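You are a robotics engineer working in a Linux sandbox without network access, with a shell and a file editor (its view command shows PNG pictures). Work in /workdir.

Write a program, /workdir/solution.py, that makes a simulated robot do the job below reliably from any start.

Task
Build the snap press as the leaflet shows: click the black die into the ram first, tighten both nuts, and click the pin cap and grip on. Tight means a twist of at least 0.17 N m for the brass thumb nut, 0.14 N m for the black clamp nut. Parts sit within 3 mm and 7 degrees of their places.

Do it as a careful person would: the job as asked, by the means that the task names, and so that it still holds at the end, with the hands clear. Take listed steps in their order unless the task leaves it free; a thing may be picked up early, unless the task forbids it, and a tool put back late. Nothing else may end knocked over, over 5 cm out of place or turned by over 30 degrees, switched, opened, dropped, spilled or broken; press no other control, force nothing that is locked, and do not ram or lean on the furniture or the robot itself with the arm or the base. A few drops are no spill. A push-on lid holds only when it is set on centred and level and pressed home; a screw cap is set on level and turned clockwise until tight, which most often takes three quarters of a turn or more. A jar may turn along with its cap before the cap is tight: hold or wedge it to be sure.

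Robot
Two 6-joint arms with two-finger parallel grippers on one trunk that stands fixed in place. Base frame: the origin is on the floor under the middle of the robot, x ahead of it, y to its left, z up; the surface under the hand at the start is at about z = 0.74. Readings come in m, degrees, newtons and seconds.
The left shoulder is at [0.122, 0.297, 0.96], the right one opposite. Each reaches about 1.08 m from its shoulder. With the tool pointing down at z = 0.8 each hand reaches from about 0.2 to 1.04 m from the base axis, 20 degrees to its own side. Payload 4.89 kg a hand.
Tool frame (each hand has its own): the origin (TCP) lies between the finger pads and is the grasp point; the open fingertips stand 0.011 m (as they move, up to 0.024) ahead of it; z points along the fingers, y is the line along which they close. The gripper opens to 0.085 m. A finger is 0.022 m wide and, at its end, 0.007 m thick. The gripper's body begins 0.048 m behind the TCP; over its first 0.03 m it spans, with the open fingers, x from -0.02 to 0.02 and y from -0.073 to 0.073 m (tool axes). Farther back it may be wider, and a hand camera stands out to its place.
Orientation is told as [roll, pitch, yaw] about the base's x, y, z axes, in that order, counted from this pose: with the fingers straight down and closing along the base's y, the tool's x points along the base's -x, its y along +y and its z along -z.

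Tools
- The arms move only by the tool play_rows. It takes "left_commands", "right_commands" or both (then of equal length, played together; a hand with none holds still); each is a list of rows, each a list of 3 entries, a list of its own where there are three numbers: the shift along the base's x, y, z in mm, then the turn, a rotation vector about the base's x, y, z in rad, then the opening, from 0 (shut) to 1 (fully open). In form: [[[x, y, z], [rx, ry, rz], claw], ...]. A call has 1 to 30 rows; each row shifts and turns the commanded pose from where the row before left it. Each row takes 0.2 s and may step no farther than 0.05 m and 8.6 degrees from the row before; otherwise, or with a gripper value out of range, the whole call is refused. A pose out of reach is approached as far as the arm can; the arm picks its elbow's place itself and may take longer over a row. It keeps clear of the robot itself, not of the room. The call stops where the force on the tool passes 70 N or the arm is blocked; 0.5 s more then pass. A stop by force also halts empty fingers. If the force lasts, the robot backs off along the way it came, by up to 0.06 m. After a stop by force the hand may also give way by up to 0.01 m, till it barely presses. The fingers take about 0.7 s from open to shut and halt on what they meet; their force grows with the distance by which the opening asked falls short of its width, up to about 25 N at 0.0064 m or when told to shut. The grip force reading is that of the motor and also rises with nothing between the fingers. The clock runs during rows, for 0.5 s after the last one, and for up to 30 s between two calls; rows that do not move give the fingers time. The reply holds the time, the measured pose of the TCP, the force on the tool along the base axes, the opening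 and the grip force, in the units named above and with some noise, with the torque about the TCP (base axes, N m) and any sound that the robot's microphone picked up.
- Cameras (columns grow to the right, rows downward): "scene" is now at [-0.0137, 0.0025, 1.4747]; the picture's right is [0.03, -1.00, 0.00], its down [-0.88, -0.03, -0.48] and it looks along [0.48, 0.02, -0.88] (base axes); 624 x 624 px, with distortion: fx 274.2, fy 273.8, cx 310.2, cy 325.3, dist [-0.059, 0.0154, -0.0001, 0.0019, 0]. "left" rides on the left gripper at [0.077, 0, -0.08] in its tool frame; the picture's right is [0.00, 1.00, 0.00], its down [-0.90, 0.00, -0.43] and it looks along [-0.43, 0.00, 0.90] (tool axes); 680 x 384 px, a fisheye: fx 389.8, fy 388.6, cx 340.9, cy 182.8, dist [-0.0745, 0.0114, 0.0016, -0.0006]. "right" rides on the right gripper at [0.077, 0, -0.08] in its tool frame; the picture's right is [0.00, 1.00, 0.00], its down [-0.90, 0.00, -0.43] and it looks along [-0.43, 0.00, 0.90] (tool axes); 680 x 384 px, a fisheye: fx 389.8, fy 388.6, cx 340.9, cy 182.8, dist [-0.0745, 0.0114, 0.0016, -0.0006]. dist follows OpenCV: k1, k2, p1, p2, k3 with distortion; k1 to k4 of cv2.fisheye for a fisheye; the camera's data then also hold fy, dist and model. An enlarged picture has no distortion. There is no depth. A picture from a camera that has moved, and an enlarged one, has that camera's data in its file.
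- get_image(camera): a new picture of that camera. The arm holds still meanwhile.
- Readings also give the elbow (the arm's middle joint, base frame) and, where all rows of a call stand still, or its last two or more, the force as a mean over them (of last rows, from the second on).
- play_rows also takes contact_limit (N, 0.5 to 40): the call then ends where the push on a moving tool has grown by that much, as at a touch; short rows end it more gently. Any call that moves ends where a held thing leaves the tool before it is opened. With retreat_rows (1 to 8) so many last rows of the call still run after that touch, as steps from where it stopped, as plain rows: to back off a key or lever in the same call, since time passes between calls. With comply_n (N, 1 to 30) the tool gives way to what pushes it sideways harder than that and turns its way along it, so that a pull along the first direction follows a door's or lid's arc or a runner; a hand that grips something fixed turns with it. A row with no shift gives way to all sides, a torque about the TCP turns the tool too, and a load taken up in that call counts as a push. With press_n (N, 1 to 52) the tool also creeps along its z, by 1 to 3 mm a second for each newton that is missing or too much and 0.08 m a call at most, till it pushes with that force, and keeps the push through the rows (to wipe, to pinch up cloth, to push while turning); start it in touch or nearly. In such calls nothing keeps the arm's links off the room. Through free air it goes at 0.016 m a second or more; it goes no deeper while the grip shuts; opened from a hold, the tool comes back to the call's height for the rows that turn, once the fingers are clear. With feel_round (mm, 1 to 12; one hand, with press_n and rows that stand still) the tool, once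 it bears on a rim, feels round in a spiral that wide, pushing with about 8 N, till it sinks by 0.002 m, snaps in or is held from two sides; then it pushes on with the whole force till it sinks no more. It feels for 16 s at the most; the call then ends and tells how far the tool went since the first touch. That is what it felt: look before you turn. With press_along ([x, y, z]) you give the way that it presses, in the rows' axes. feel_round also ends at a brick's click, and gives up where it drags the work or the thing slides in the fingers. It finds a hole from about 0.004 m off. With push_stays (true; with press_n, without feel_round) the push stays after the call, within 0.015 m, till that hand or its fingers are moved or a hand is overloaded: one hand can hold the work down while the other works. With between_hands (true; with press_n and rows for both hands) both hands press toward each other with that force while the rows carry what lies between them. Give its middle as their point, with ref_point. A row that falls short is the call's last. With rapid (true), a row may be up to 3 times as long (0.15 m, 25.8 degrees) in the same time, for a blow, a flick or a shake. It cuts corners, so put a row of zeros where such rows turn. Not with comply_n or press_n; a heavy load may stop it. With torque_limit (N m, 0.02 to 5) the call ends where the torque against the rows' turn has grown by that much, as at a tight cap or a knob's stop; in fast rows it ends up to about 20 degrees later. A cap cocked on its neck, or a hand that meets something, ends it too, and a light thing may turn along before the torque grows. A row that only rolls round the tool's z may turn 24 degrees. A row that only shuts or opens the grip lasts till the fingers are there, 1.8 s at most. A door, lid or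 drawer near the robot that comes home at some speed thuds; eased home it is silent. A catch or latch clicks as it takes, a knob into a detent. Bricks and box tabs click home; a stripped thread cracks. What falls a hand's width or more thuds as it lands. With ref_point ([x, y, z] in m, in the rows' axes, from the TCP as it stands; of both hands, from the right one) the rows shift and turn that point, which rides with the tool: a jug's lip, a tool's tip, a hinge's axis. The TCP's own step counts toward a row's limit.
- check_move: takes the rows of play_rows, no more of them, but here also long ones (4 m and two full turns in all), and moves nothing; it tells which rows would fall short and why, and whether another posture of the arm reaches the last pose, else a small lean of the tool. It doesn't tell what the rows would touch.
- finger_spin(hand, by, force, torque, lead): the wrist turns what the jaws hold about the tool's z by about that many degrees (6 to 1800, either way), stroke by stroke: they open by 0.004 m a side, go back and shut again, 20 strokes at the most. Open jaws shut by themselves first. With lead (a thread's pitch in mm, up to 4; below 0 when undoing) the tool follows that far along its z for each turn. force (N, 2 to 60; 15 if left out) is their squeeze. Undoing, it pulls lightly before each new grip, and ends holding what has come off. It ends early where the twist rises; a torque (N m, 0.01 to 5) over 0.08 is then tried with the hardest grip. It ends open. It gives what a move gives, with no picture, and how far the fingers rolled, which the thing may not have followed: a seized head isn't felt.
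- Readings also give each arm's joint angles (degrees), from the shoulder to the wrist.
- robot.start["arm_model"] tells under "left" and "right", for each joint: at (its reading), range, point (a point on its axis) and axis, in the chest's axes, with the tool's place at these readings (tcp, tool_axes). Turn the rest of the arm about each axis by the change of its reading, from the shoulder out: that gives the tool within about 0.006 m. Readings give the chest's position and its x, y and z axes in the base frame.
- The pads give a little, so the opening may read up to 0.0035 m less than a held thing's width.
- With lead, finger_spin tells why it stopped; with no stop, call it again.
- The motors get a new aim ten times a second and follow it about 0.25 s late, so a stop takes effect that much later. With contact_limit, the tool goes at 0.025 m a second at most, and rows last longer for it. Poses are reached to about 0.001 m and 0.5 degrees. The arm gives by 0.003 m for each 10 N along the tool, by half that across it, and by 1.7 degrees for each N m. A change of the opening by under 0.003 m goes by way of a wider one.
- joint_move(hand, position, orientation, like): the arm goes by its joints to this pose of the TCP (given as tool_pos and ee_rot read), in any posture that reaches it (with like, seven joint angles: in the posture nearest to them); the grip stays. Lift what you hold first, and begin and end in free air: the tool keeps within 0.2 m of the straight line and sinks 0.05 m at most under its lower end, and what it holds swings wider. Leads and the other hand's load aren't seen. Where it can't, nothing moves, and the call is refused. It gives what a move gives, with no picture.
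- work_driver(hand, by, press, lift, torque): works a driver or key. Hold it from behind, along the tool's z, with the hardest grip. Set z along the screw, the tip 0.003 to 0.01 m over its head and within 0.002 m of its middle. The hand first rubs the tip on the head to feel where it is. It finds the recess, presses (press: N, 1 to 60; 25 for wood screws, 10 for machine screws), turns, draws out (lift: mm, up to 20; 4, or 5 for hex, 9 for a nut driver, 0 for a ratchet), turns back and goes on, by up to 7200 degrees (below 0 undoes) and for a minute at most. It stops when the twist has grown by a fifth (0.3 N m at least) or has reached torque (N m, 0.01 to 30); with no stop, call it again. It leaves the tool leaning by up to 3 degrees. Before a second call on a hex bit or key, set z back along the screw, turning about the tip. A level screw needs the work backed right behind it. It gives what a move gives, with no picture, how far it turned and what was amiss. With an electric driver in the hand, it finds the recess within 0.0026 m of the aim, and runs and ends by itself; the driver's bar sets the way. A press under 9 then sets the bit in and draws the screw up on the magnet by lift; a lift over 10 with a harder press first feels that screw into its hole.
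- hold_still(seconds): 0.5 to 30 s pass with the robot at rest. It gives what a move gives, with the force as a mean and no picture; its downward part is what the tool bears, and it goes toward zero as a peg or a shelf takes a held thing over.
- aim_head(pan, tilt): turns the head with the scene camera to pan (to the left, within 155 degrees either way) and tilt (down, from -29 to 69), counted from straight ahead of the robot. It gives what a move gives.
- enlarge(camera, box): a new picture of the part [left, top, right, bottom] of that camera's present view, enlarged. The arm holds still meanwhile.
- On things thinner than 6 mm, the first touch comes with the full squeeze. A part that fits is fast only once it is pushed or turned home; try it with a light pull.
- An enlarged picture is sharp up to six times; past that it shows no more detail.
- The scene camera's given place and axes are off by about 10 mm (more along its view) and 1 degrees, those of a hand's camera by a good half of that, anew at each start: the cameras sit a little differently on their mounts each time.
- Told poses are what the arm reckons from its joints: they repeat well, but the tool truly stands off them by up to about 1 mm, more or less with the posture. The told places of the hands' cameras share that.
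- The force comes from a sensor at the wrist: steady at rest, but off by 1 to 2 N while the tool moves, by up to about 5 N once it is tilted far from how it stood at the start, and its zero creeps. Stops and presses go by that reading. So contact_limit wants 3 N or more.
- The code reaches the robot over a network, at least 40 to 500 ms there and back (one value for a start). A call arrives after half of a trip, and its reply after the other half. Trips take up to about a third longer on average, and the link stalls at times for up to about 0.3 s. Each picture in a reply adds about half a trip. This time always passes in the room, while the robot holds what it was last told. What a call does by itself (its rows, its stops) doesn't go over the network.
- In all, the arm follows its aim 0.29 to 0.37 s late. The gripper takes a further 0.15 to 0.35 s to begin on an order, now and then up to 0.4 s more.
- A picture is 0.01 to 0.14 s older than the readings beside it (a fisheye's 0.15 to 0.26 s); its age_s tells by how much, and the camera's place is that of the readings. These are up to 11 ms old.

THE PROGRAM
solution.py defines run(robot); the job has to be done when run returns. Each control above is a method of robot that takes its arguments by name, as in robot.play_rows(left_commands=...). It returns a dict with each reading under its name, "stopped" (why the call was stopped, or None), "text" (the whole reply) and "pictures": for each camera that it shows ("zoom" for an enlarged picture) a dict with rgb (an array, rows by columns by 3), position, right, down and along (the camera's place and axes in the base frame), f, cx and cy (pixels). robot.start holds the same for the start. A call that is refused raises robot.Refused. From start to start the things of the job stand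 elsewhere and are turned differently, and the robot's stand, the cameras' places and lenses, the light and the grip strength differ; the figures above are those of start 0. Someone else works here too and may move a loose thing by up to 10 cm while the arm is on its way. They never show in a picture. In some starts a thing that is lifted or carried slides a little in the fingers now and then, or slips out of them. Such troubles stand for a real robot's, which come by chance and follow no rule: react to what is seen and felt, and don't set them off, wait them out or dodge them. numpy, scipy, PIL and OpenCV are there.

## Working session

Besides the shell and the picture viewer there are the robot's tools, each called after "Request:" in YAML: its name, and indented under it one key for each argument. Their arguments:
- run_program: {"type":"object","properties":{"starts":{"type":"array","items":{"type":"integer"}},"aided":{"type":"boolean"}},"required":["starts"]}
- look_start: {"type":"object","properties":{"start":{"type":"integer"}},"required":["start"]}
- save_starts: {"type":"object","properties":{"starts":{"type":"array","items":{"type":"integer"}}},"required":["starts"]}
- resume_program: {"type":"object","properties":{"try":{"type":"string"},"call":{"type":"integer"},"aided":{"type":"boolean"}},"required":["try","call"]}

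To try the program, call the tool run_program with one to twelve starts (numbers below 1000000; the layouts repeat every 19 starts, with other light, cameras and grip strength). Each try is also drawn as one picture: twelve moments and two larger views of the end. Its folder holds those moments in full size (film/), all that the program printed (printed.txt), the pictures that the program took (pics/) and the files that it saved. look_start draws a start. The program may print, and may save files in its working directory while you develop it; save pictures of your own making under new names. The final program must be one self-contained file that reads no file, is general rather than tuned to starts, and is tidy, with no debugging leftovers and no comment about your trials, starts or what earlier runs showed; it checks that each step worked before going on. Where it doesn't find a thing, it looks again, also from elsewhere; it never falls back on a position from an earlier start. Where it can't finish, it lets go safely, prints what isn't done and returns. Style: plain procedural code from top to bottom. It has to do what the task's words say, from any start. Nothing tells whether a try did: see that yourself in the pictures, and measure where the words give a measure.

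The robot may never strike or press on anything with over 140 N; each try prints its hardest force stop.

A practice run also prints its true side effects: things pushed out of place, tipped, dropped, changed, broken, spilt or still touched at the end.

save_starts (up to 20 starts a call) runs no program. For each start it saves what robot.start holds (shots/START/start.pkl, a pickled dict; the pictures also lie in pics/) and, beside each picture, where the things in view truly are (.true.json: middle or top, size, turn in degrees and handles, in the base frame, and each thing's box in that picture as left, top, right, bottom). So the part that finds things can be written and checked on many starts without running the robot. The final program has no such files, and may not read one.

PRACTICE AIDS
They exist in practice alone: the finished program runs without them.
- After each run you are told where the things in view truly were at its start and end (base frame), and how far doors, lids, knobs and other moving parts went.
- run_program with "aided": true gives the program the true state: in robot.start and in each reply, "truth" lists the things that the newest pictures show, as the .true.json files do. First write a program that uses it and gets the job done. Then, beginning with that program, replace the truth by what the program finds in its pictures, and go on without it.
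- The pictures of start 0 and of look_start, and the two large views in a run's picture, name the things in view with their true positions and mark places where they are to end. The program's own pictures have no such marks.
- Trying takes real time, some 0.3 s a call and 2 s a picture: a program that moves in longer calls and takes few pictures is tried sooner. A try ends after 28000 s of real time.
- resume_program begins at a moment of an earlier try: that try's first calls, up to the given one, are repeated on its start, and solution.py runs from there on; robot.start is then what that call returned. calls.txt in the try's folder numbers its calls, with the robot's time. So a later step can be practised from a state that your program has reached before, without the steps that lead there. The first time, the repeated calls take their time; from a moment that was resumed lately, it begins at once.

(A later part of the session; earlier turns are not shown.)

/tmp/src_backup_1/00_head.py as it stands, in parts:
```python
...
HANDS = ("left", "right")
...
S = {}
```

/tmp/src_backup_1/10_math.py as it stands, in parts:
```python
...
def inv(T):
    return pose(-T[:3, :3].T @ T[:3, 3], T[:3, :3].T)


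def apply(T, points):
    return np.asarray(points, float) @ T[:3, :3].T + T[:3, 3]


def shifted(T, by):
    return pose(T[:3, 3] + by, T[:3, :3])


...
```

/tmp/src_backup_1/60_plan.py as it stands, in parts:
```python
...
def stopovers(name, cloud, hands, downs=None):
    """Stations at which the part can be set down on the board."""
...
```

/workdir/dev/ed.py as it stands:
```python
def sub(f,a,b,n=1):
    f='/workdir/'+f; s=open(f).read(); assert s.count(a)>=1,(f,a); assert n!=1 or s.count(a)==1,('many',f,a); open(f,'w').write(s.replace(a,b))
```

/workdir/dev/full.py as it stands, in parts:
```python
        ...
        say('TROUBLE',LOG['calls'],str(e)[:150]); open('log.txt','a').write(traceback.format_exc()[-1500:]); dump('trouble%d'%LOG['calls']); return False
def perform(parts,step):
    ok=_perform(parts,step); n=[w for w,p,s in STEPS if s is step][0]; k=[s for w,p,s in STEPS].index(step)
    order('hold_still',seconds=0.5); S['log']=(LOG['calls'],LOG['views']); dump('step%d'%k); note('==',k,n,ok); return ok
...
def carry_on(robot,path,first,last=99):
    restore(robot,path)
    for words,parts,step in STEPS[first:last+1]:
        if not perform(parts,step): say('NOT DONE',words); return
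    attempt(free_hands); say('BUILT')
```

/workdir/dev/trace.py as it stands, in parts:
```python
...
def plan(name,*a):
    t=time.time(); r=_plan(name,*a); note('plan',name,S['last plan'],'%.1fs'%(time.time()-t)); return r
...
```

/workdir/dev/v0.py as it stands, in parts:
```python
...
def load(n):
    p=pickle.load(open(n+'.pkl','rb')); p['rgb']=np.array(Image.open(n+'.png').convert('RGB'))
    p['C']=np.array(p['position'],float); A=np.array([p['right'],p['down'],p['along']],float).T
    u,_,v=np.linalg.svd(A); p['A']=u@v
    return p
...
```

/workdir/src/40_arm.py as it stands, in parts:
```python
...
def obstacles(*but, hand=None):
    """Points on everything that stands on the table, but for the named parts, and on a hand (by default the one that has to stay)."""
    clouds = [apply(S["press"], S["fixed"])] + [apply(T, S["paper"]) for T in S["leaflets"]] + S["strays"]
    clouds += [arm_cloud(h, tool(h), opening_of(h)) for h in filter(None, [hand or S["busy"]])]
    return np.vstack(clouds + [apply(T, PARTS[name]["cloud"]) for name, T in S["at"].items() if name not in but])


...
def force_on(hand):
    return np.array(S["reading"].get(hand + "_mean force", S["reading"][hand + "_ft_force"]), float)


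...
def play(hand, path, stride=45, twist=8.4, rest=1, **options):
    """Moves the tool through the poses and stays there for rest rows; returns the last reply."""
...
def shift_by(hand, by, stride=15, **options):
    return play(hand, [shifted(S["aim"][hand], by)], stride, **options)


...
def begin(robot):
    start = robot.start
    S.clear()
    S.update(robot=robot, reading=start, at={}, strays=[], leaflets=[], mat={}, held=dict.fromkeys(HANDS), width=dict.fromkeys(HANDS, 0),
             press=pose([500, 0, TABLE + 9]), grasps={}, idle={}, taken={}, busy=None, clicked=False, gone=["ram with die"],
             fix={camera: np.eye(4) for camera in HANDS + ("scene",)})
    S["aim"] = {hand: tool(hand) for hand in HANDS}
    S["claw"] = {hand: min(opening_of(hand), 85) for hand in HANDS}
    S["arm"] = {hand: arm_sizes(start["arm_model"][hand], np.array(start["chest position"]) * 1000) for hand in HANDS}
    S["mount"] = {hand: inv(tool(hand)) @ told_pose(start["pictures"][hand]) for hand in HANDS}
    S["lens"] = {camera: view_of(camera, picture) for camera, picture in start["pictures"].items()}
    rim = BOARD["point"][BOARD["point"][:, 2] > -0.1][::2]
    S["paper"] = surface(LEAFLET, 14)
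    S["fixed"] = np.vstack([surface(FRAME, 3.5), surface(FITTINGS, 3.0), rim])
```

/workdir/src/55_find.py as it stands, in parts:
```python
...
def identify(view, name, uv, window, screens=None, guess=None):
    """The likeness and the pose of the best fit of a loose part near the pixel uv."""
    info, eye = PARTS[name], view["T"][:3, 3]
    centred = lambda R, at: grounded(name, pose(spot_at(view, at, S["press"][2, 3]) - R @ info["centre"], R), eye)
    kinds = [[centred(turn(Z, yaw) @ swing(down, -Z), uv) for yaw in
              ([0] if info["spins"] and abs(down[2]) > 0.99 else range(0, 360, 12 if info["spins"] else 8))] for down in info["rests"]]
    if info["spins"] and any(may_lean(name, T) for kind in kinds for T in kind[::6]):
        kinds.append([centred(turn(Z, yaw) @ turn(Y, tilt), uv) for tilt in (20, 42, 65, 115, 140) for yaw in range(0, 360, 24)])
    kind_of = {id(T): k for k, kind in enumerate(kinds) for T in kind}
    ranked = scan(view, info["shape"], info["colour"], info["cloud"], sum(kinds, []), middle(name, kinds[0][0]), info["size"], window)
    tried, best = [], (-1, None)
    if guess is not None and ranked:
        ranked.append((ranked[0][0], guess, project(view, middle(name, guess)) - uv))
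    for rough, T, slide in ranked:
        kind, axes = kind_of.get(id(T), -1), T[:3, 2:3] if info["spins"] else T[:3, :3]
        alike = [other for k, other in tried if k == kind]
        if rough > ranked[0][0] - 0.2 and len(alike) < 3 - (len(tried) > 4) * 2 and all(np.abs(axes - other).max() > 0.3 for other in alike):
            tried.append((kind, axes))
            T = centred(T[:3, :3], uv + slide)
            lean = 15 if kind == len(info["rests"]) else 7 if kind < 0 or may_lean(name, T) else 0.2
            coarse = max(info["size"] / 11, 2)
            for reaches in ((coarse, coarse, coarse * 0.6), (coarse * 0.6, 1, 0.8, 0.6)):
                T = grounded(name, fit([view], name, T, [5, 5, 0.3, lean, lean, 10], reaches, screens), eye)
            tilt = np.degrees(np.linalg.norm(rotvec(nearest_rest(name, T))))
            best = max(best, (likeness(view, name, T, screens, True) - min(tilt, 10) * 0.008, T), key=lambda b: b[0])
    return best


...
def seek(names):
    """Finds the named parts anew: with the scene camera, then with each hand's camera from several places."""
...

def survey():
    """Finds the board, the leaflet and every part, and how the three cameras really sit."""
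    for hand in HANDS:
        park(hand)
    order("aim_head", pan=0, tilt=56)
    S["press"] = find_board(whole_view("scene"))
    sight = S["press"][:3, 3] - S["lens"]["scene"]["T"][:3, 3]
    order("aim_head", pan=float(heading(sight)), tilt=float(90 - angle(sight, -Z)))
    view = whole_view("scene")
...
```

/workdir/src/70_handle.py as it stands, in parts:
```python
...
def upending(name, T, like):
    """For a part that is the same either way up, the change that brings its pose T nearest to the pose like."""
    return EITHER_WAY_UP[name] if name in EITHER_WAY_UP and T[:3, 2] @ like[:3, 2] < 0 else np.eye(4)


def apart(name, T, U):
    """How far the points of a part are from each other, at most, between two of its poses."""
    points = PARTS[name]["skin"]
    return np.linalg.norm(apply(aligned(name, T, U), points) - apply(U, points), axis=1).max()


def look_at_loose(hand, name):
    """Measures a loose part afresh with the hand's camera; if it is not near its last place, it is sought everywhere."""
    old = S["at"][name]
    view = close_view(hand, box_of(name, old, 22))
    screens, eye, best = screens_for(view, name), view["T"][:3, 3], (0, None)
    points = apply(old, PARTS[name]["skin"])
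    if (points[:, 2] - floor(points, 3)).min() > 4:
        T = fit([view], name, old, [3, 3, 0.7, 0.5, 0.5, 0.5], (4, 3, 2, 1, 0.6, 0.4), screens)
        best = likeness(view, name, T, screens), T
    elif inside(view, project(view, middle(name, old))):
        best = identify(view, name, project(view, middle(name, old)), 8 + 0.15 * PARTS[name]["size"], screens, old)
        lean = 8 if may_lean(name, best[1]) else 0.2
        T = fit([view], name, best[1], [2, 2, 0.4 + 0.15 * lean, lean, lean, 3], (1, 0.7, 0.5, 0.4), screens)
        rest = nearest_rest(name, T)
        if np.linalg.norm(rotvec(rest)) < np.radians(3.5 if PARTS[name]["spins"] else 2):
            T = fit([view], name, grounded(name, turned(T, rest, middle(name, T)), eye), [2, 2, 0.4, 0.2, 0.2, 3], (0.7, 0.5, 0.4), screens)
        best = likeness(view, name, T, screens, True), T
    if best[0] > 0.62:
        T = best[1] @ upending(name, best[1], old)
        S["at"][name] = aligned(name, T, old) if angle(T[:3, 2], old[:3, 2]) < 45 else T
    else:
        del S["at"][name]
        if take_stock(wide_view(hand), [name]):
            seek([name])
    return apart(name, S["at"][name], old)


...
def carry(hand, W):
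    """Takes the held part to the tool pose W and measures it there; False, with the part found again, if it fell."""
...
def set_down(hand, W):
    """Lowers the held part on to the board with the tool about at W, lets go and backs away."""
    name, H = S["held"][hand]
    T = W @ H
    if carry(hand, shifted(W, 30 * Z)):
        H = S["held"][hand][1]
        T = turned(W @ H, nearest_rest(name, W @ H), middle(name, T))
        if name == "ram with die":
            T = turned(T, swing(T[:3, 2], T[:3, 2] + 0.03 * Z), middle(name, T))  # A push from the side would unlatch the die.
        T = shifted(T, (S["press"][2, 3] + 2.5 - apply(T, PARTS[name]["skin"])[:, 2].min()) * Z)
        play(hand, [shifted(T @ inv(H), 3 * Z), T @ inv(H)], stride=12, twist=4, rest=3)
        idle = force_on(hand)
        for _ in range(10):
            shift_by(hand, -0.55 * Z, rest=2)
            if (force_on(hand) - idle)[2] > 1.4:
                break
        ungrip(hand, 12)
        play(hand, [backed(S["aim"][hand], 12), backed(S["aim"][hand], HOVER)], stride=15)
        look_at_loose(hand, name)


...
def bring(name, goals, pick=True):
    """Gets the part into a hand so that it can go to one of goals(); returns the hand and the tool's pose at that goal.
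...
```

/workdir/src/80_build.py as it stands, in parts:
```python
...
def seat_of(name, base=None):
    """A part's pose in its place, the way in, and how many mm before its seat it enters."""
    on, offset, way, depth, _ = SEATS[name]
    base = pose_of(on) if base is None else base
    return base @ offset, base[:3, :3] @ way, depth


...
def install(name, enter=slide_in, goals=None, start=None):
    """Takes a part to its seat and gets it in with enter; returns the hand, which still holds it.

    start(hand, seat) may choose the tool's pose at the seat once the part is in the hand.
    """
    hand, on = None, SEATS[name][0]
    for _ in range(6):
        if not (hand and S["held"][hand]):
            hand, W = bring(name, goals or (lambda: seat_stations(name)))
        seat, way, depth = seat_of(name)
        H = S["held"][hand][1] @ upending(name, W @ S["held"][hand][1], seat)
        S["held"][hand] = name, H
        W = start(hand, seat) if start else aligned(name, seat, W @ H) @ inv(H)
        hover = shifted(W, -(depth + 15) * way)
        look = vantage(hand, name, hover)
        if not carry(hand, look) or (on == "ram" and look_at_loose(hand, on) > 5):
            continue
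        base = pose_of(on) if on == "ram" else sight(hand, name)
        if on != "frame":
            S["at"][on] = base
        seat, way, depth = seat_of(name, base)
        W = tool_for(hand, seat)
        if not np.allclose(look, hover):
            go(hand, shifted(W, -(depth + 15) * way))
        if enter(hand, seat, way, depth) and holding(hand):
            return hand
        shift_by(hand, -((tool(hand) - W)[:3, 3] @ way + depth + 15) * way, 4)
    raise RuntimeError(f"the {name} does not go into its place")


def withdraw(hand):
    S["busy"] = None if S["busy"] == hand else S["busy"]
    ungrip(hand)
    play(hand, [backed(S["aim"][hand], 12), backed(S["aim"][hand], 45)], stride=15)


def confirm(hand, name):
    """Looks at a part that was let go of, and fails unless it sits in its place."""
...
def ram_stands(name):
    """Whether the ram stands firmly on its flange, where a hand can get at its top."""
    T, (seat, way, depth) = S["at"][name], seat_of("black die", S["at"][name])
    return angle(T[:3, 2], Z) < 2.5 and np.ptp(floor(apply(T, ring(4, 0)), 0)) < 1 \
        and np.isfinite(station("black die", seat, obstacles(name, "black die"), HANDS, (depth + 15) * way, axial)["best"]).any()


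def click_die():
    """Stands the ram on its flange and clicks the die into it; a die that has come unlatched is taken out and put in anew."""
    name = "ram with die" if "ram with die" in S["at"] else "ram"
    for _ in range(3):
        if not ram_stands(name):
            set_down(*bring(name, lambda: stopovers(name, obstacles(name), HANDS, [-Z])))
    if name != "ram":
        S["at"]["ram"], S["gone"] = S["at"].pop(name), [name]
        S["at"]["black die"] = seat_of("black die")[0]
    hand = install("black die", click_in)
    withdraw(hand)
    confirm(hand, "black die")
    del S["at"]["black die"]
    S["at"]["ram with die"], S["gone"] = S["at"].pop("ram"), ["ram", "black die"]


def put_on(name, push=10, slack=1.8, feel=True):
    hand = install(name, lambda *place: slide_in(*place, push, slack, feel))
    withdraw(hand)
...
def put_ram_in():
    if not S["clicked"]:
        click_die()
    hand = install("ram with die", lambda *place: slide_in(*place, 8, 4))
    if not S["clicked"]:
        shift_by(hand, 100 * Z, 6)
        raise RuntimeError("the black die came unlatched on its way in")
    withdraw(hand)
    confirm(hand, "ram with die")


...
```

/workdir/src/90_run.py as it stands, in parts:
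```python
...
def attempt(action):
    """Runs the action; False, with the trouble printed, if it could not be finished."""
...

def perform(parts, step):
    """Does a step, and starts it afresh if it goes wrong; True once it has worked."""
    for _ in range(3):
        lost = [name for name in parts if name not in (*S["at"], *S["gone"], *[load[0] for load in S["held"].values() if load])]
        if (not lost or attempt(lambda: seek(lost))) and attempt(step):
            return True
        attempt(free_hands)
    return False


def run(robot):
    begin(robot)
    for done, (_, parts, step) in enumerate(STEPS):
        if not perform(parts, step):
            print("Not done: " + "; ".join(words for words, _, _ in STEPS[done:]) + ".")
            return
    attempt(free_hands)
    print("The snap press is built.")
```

```bash
cd /workdir; grep -h ' in hand ' runs/02[0-9]_*/log.txt runs/03*/log.txt | awk '{for(i=1;i<=NF;i++) if($i=="hand") s=i; n=$(s+1); if($(s+2)!~/^v[0-9]/) n=n"_"$(s+2); for(i=s;i<=NF;i++) if($i=="op") {print n, $(i+1); break}}' | sort -u | awk '{a[$1]=a[$1]" "$2} END{for(k in a) print k":"a[k]}' | cut -c1-200; cat runs/027_start14/log.txt | cut -c1-220 | tail -75
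```

```text
clamp_nut: 31.9 32.0
cap: 19.5 19.6 19.9
ram_with: 15.6 16.0 25.6 25.7
brass_die: 21.5 21.6 21.8 22.1
pin: 19.5 19.6 19.9 7.6 8.2
thumb_nut: 23.5 24.0 24.1 24.2
edge_guide: 43.9 44.0 44.1
spring: 24.0 24.2
lever: 12.0 12.1
head: 27.1 27.3
grip: 23.6 24.0 24.2
black_die: 14.7 14.8 14.9
  [333 883s] play_rows left {'contact_limit': 8} at [-59.92   8.24 192.48] F [ 1.3 -0.3 -0.7] M [0.17 0.22 0.  ] op 25.7 {}
  [334 889s] play_rows left {'contact_limit': 8} at [-59.62   8.44 156.48] F [0.9 0.  4. ] M [0.18 0.15 0.  ] op 25.7 {}
  [336 892s] slid ram with die True off [-0.24  0.03 -0.05] origin [-51.01  -0.63 146.98] load [ 0.   -0.64  1.59]
  [339 896s] confirm ram with die v60 s 0.86 n 143 [-50.76  -0.47 146.75] off seat [ 0.26  0.11 -0.28] tilt 0.4 yaw 134.7
  [340 898s] == 8 put the ram through the spring True
  [340 898s] plan pin (12.7, [('right', 45), ('right', 35), ('right', 20), ('right', 30)]) 22.0s
  [345 934s] loose pin v61 l 1.20 moved 1.0 [ 0.29 -0.89  0.22] at [ -29.73 -176.89   18.38] tilt 90.2
  [350 943s] in hand pin v62 l 1.00 mid [-18.53   0.14   9.45] d [-0.52  0.14  0.11] [-0.06 -0.45  0.06] op 8.2 Fz -1.0 tool [ 0.48  0.79 -0.06]
  [353 949s] in hand pin v63 l 1.05 mid [-18.71   0.32   9.41] d [-0.18  0.18 -0.04] [-0.07  0.09  0.06] op 8.2 Fz -0.5 tool [-0.27 -0.03 -0.69]
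  [355 954s] play_rows right {'contact_limit': 3} at [-127.01 -137.67   28.28] F [ 1.8 -1.2  1.2] M [ 0.12  0.17 -0.11] op 8.2 {'stopped': 'stopped in row 7 (right hand): the force on the to'}
  [358 958s] loose pin v64 l 0.87 moved 1.8 [ 0.75 -0.63  0.2 ] at [-154.5  -138.6     3.45] tilt 80.3
  [358 958s] plan pin (3.1, [('right', 20), ('right', 30)]) 0.5s
  [358 958s] plan cap (8.0, [('left', 0), ('left', 0), ('left', 45), ('left', 45)]) 1.5s
  [364 976s] loose cap v65 l 1.28 moved 0.6 [ 0.14 -0.62  0.05] at [-120.81  -10.68    0.06] tilt 0.0
  [369 985s] in hand cap v66 l 1.24 mid [-3.26 -0.26 18.93] d [-0.24 -0.26  0.1 ] [-0.05 -0.61  0.  ] op 19.5 Fz -0.6 tool [-0.1   0.03 -0.19]
  [372 990s] in hand cap v67 l 1.25 mid [-3.5  -0.29 19.07] d [-0.25 -0.03  0.14] [-0.   -0.49 -0.  ] op 19.5 Fz 0.0 tool [-0.05 -0.23  0.  ]
  [374 995s] play_rows left {'contact_limit': 3} at [-15.94 298.09  27.58] F [ 0.5 -0.8  0.4] M [ 0.08  0.03 -0.01] op 19.5 {'stopped': 'stopped in row 9 (left hand): the force on the too'}
  [377 999s] loose cap v68 l 1.28 moved 0.9 [-0.7   0.01  0.44] at [-13.63 296.84   0.1 ] tilt 0.0
  [377 999s] plan cap (4.2, [('left', 45), ('left', 45)]) 0.2s
  [377 999s] plan lever (4.4, [('right', 0), ('right', 0), ('left', 15), ('left', 16)]) 4.9s
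  [382 1018s] loose lever v69 l 1.27 moved 1.0 [ 0.14  0.82 -0.44] at [  70.24 -109.18   21.51] tilt 0.0
  [387 1027s] in hand lever v70 l 1.26 mid [-1.84 -0.23 21.63] d [-0.76 -0.23  0.51] [ 0.18 -0.81 -0.31] op 12.1 Fz -1.9 tool [ 0.09 -0.62 -0.16]
  [391 1038s] in hand lever v71 l 1.21 mid [-1.46  0.03 21.42] d [ 0.38  0.26 -0.21] [0.05 0.08 0.16] op 12.1 Fz -1.8 tool [-0.03  0.8   0.17]
  [393 1043s] play_rows right {'contact_limit': 3} at [  8.79 168.85  29.58] F [-0.4 -0.4 -1.5] M [ 0.04 -0.05  0.  ] op 12.1 {'stopped': 'stopped in row 7 (right hand): the force on the to'}
  [396 1047s] loose lever v72 l 1.15 moved 1.1 [ 0.35  1.01 -0.14] at [ 66.39 136.54   8.01] tilt 0.0
  [396 1047s] plan lever (1.4, [('left', 15), ('left', 16)]) 0.2s
  [402 1065s] loose lever v73 l 1.16 moved 1.2 [-0.37 -1.14  0.06] at [ 66.01 135.4    8.02] tilt 0.0
  [407 1074s] in hand lever v74 l 1.12 mid [-20.56  -0.26  30.43] d [ 0.14 -0.26 -0.03] [-0.01 -0.03 -0.06] op 12.1 Fz -2.6 tool [-0.19  0.11  0.08]
  [407 1074s] vantage lever [ 69.96 -45.06  34.92] tool z [ 0.28  0.   -0.96] x [-0.96  0.   -0.28]
  [410 1079s] in hand lever v75 l 1.09 mid [-20.67  -0.17  30.57] d [-0.11  0.09  0.14] [ 0.    0.   -0.09] op 12.1 Fz -2.6 tool [-0.12  0.04  0.15]
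  [411 1079s] sight head v76 s 0.86 n 153 d seat [-0.34 -0.01 -0.11] [-0.04 -0.05  0.03]
  [415 1088s] play_rows left {'contact_limit': 4} at [-129.23   -0.67  182.18] F [-2.8 -1.1 -2.3] M [0.16 0.08 0.06] op 12.1 {'stopped': 'stopped in row 8 (left hand): the force on the too'}
  [420 1098s] play_rows left {'contact_limit': 4} at [-124.33    0.33  182.28] F [ 0.1 -1.2 -2.9] M [0.16 0.04 0.08] op 12.1 {}
  [421 1102s] play_rows left {'contact_limit': 8} at [-105.93    0.2   182.28] F [ 0.3 -1.1 -2.6] M [0.16 0.05 0.07] op 12.1 {}
  [425 1109s]   fit head v77 [-48.89  -0.37  74.72] d [1.1  0.26 0.52] [-0.06 -0.34 -0.08]
  [425 1109s]   fit lever v77 [-13.05  -0.43 160.38] d [-0.45  0.01  0.86] [-0.02 -0.04 -0.01]
  [427 1112s]   fit head v78 [-48.76  -0.32  74.51] d [ 0.13  0.06 -0.2 ] [-0.05 -0.19 -0.03]
  [427 1112s]   fit lever v78 [-12.96  -0.31 157.39] d [-0.19  0.01  0.2 ] [-0.   -0.02 -0.01]
  [427 1112s] plan pin (3.1, [('right', 20), ('right', 30)]) 0.5s
  [430 1119s] loose pin v79 l 0.89 moved 3.8 [-0.9  -0.89  0.05] at [-155.81 -139.8     6.78] tilt 85.2
  [435 1127s] in hand pin v80 l 0.89 mid [14.28 -0.15 22.16] d [ 2.42 -0.15 -3.71] [-0.   -2.21  0.01] op 19.9 Fz -0.4 tool [-0.45  0.42 -0.11]
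  [435 1127s] vantage pin [0. 0. 0.] tool z [ 0.    0.53 -0.85] x [0.   0.85 0.53]
  [438 1134s] in hand pin v81 l 0.82 mid [14.53  0.81 22.66] d [0.25 0.96 0.5 ] [-0.16 -0.27  0.25] op 19.9 Fz -0.6 tool [0.48 0.88 0.22]
  [439 1134s] sight head v82 s 0.78 n 184 d seat [ 0.12 -0.76 -0.07] [0.15 0.02 0.15]
  [441 1140s] play_rows right {'contact_limit': 7} at [-12.63 -75.92 167.78] F [-0.1 -0.6 -0.2] M [-0.13 -0.02 -0.01] op 19.9 {'stopped': 'stopped in row 8 (right hand): the force on the to'}
  [442 1142s] play_rows right {'contact_limit': 9.799999999999999} at [-12.43 -75.62 167.78] F [ 0.1 -2.2 -0.7] M [-0.14 -0.01 -0.02] op 19.5 {'stopped': 'stopped in row 5 (right hand): the force on the to'}
  [443 1159s] play_rows right {'press_n': 7, 'press_along': [-0.0013, 1.0, 0.0016], 'feel_round': 3} at [-14.73 -73.52 166.28] F [-0.23 -6.28  0.06] M [-0.17 -0.05 -0.15] op 19.5 {'the right tool went since the first tou
  [445 1163s] slid pin False off [ -1.75 -33.94  -1.57] origin [-14.37 -10.82 154.75] load [ 0.22 -1.09  0.14]
  [446 1165s] vantage pin [0. 0. 0.] tool z [-0.    0.54 -0.84] x [-0.01  0.84  0.54]
  [449 1167s] in hand pin v83 l 1.03 mid [10.5   0.49 25.01] d [-4.04 -0.32  2.35] [ 0.15 -2.09 -0.21] op 19.5 Fz -0.3 tool [0.5  0.5  0.08]
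  [450 1167s] sight head v84 s 0.75 n 179 d seat [-0.41  1.59 -0.07] [-0.35  0.04  0.14]
  [456 1185s] slid pin True off [-0.25  0.4  -0.22] origin [-13.24  25.1  156.03] load [-0.68 -0.92 -0.63]
  [459 1190s] == 9 pin the lever to the head True
  [459 1190s] plan cap (4.2, [('left', 45), ('left', 45)]) 0.1s
  [462 1195s] loose cap v85 l 1.15 moved 0.2 [-0.14  0.18 -0.02] at [-13.77 297.03   0.08] tilt 0.0
  [467 1204s] in hand cap v86 l 1.15 mid [-8.04 -0.3  18.9 ] d [ 0.03 -0.3   0.09] [-0.03 -0.03 -0.03] op 19.5 Fz -0.7 tool [ 0.68 -0.08 -0.22]
  [467 1204s] vantage cap [45.    0.14 35.  ] tool z [ 0.   -0.71 -0.71] x [-0.    0.71 -0.71]
  [470 1211s] in hand cap v87 l 1.31 mid [-8.14 -0.22 19.  ] d [-0.1   0.08  0.1 ] [ 0.01 -0.17  0.01] op 19.5 Fz 0.8 tool [-0.17  0.49  0.38]
  [471 1211s] sight head v88 s 0.86 n 233 d seat [ 0.01  1.12 -0.51] [-0.09 -0.05 -0.19]
  [477 1225s] play_rows left {'contact_limit': 10} at [-12.38  43.78 163.28] F [0.7 2.7 0.3] M [-0.02  0.12 -0.15] op 19.5 {'stopped': 'stopped in row 13 (left hand): the force on the to'}
  [477 1225s] slid cap True off [ 0.21 -0.02 -0.2 ] origin [-12.74  15.8  155.59] load [-1.14  1.16 -0.67]
  [485 1236s] play_rows right {} at [-13.08 -37.52 171.18] F [-1.5 -8.5 -1.4] M [-0.2  -0.04 -0.08] op 19.5 {'heard': 'snap'}
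  [495 1252s] confirm cap v89 s 0.91 n 104 [-12.63  16.03 156.14] off seat [0.29 0.21 0.49] tilt 1.0 yaw -53.5
  [496 1252s] confirm pin v90 s 0.75 n 118 [-12.48  24.88 156.19] off seat [ 0.7  -0.94 -0.04] tilt 0.8 yaw 38.5
  [497 1254s] == 10 click the cap on the pin True
  [497 1254s] plan grip (3.4, [('right', 59), ('right', 33)]) 0.1s
  [502 1268s] loose grip v91 l 1.26 moved 1.1 [ 0.69  0.27 -0.3 ] at [ -83.99 -415.99   -0.09] tilt 0.1
  [507 1276s] in hand grip v92 l 1.24 mid [ 2.07  0.84 16.81] d [-0.1   0.84  0.41] [0.09 0.22 0.14] op 24.2 Fz -0.2 tool [ 0.12  0.48 -0.05]
  [507 1276s] vantage grip [ 35.31 -44.76  35.01] tool z [ 0.54  0.   -0.84] x [-0.84 -0.01 -0.54]
  [510 1283s] in hand grip v93 l 1.27 mid [ 2.03  0.82 16.98] d [-0.04 -0.02  0.18] [-0.01  0.01 -0.02] op 24.2 Fz 2.4 tool [-0.03 -0.24  0.3 ]
  [511 1283s] sight lever v94 s 0.74 n 168 d seat [-0.1   0.53  0.24] [0.02 0.29 0.04]
  [517 1299s] play_rows right {'contact_limit': 10} at [-176.03    0.5   165.48] F [-3.7  1.1  2.1] M [-0.12 -0.2  -0.04] op 24.2 {'stopped': 'stopped in row 25 (right hand): the force on the t', 'heard': 'snap'}
  [517 1299s] slid grip True off [0.17 0.81 0.61] origin [-137.7     1.51  151.22] load [-1.1   0.06  0.55]
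  [520 1303s] confirm grip v95 s 0.88 n 210 [-137.54    1.22  150.84] off seat [0.33 0.47 0.39] tilt 0.3 yaw -171.2
  [521 1305s] == 11 click the grip on the lever True
```

```bash
cd /workdir; cat > /tmp/e.py <<'EOF'
exec(open('/workdir/dev/ed.py').read())
sub('src/70_handle.py','''    if best[0] > 0.62:
        T = best[1] @ upending(name, best[1], old)
        S["at"][name]''','''    T = best[1] @ upending(name, best[1], old)
    if best[0] > (0.6 if apart(name, T, old) < 4 else 0.8):
        S["at"][name]''')
sub('src/70_handle.py','''view["T"][:3, 3], (0, None)
    points = apply(old''','''view["T"][:3, 3], (0, old)
    points = apply(old''')
sub('src/55_find.py','''    tried, best = [], (-1, None)''','''    tried, best = [], (-1, kinds[0][0])''')
sub('src/70_handle.py','''        play(hand, [shifted(T @ inv(H), 3 * Z), T @ inv(H)], stride=12, twist=4, rest=3)
        idle = force_on(hand)
        for _ in range(10):
            shift_by(hand, -0.55 * Z, rest=2)
            if (force_on(hand) - idle)[2] > 1.4:
                break
''','''        if not play(hand, [shifted(T @ inv(H), 3 * Z), T @ inv(H)], stride=5, twist=4, rest=3, contact_limit=7)["stopped"]:
            idle = force_on(hand)
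            for _ in range(10):
                shift_by(hand, -0.55 * Z, rest=2)
                if (force_on(hand) - idle)[2] > 1.4:
                    break
''')
sub('src/70_handle.py','''    for _ in range(10):
        hand, g, W, then, last = plan(''','''    for _ in range(10):
        locate([name])
        hand, g, W, then, last = plan(''')
sub('src/55_find.py','''def survey():''','''def locate(names):
    """Seeks those of the named parts whose places are not known."""
    if set(names) - set(S["at"]):
        seek([name for name in names if name not in S["at"]])


def survey():''')
sub('src/80_build.py','''        if not carry(hand, look) or (on == "ram" and look_at_loose(hand, on) > 5):
            continue
''','''        if not carry(hand, look):
            continue
        if on == "ram" and look_at_loose(hand, on) > 5:
            if not ram_stands(on):
                raise RuntimeError("the ram no longer stands ready for the die")
            continue
''')
sub('src/80_build.py','''    """Stands the ram on its flange and clicks the die into it; a die that has come unlatched is taken out and put in anew."""
    name = "ram with die" if "ram with die" in S["at"] else "ram"
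    for _ in range(3):
        if not ram_stands(name):
            set_down(*bring(name, lambda: stopovers(name, obstacles(name), HANDS, [-Z])))
    if name != "ram":
        S["at"]["ram"], S["gone"] = S["at"].pop(name), [name]
        S["at"]["black die"] = seat_of("black die")[0]
    hand = install("black die", click_in)
    withdraw(hand)
    confirm(hand, "black die")
    del S["at"]["black die"]
    S["at"]["ram with die"], S["gone"] = S["at"].pop("ram"), ["ram", "black die"]
''','''    """Stands the ram on its flange and clicks the die into it; a die that has come unlatched is taken out and put in anew."""
    name = "ram with die" if "ram with die" in S["at"] else "ram"
    for _ in range(3):
        if not S["clicked"]:
            locate([name] if name != "ram" else [name, "black die"])
            if not ram_stands(name):
                set_down(*bring(name, lambda: stopovers(name, obstacles(name), HANDS, [-Z])))
    if not S["clicked"]:
        if name != "ram":
            S["at"]["ram"] = S["at"].pop(name)
            S["at"]["black die"] = seat_of("black die")[0]
        hand = install("black die", click_in)
        withdraw(hand)
        del S["at"]["black die"]
        S["at"]["ram with die"] = S["at"].pop("ram")
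        look_at_loose(hand, "ram with die")
''')
sub('src/80_build.py','''    if not S["clicked"]:
        click_die()
    hand = install("ram with die"''','''    click_die()
    hand = install("ram with die"''')
sub('src/40_arm.py''',''' clicked=False, gone=["ram with die"],''',''' clicked=False,''')
s=open('/workdir/src/90_run.py').read()
import re
s=re.sub(r'", \[[^\]]*\], ','", ',s)
s=s.replace('''def perform(parts, step):''','''def perform(step):''').replace('''        lost = [name for name in parts if name not in (*S["at"], *S["gone"], *[load[0] for load in S["held"].values() if load])]
        if (not lost or attempt(lambda: seek(lost))) and attempt(step):
''','''        if attempt(step):
''').replace('(_, parts, step) in','(_, step) in').replace('perform(parts, step)','perform(step)').replace('for words, _, _ in','for words, _ in')
open('/workdir/src/90_run.py','w').write(s)
s=open('/workdir/dev/full.py').read()
s=s.replace('perform(parts,step)','perform(step)').replace('w,p,s','w,s').replace('words,parts,step','words,step')
open('/workdir/dev/full.py','w').write(s)
EOF
python3 /tmp/e.py; cat src/90_run.py | sed -n 20,70p; cat dev/devkit.py | head -40
```

```text
STEPS = [
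    ("find the kit", survey),
    ("click the black die into the ram", click_die),
    ("put the brass die in the anvil", lambda: put_on("brass die")),
    ("lay the edge guide over the studs", lambda: put_on("edge guide")),
    ("screw the thumb nut on", lambda: screw_on("thumb nut", 1.0)),
    ("tighten the thumb nut", lambda: tighten("thumb nut", 0.17)),
    ("put the head on the column", lambda: put_on("head")),
    ("screw the clamp nut on", lambda: screw_on("clamp nut", 1.25)),
    ("tighten the clamp nut", lambda: tighten("clamp nut", 0.14)),
    ("stand the spring on the head", lambda: put_on("spring", push=4, feel=False)),
    ("put the ram through the spring", put_ram_in),
    ("pin the lever to the head", hinge_lever),
    ("click the cap on the pin", click_cap),
    ("click the grip on the lever", click_grip),
]


def attempt(action):
    """Runs the action; False, with the trouble printed, if it could not be finished."""
    try:
        action()
        return True
    except (RuntimeError, S["robot"].Refused) as trouble:
        print(f"Trouble: {trouble}.")
        return False


def perform(step):
    """Does a step, and starts it afresh if it goes wrong; True once it has worked."""
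    for _ in range(3):
        if attempt(step):
            return True
        attempt(free_hands)
    return False


def run(robot):
    begin(robot)
    for done, (_, step) in enumerate(STEPS):
        if not perform(step):
            print("Not done: " + "; ".join(words for words, _ in STEPS[done:]) + ".")
            return
    attempt(free_hands)
    print("The snap press is built.")

# ======================= development helpers
import pickle, time, os
from PIL import Image
np.set_printoptions(precision=2, suppress=True, linewidth=200)
TRUE={"brass die":"brass die","edge guide":"edge guide","head":"press head","spring":"return spring","ram":"ram","lever":"press lever","pin":"pivot pin","thumb nut":"brass thumb nut","clamp nut":"black clamp nut","black die":"black die","grip":"lever grip","cap":"pin cap"}
def keep(name,view):
    pickle.dump({k:v for k,v in view.items() if k not in('soft','rgb')},open(name+'.pkl','wb')); Image.fromarray(view['rgb']).save(name+'.png',compress_level=1); return view
def loadv(name):
    v=pickle.load(open(name+'.pkl','rb')); v['rgb']=np.array(Image.open(name+'.png').convert('RGB')); v['soft']=[]; return v
def dump(name): pickle.dump(dict({k:v for k,v in S.items() if k not in('robot','reading')},grasps={},reading={k:v for k,v in S.get('reading',{}).items() if k not in('pictures',)}),open(name+'.state','wb'))
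def truth_world(truth):
    T={t['name']:t for t in truth}
    S['press']=pose(np.array(T['press frame']['centre'])*1000*[1,1,0]+[0,0,749.3])
    t=T['snap press leaflet']; S['leaflets']=[(pose(np.array(t['centre'])*1000*[1,1,0]+[0,0,740],turn(Z,t['yaw']+90))@pose([-96.5,0,0]))]
    return T
def draw(view,items,size=480,crop=None,rot=True):
    im=view['rgb'].copy(); uvs=[]
    for shape,T,*sc in items:
        i=outline(shape,T,view,sc[0] if sc else None,most=700); uvs.append(project(view,apply(T,shape['point'][i])))
    lo=np.zeros(2); w=max(im.shape)
    if crop and uvs and len(uvs[0]): uv=uvs[0]; c=(uv.max(0)+uv.min(0))/2; w=np.ptp(uv,axis=0).max()*crop+10; lo=c-w/2
    k=size/w
    if k<0.7: im=cv2.GaussianBlur(im,(0,0),0.4/k)
    im=cv2.warpAffine(im,np.array([[k,0,-lo[0]*k],[0,k,-lo[1]*k]]),(size,size if crop else int(im.shape[0]*k)),flags=cv2.INTER_CUBIC)
    for uv,col in zip(uvs,[(255,0,255),(0,255,255),(255,128,0)]*9):
        for u in (uv-lo)*k: cv2.circle(im,(int(u[0]*16),int(u[1]*16)),10,col,-1,cv2.LINE_AA,4)
    return np.ascontiguousarray(im[::-1,::-1] if rot and view['camera']!='scene' else im)
def label(im,text):
    for k,t in enumerate(text.split('\n')):
        cv2.putText(im,t,(3,13+14*k),0,0.42,(0,0,0),3); cv2.putText(im,t,(3,13+14*k),0,0.42,(255,255,255),1)
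    return im
def tile(ims,cols,name='pics/a.png'):
    h=max(i.shape[0] for i in ims); w=max(i.shape[1] for i in ims); rows=-(-len(ims)//cols)
    W=np.zeros((h*rows,w*cols,3),np.uint8)
    for k,i in enumerate(ims): W[h*(k//cols):h*(k//cols)+i.shape[0],w*(k%cols):w*(k%cols)+i.shape[1]]=i
    Image.fromarray(W).save(name)
```

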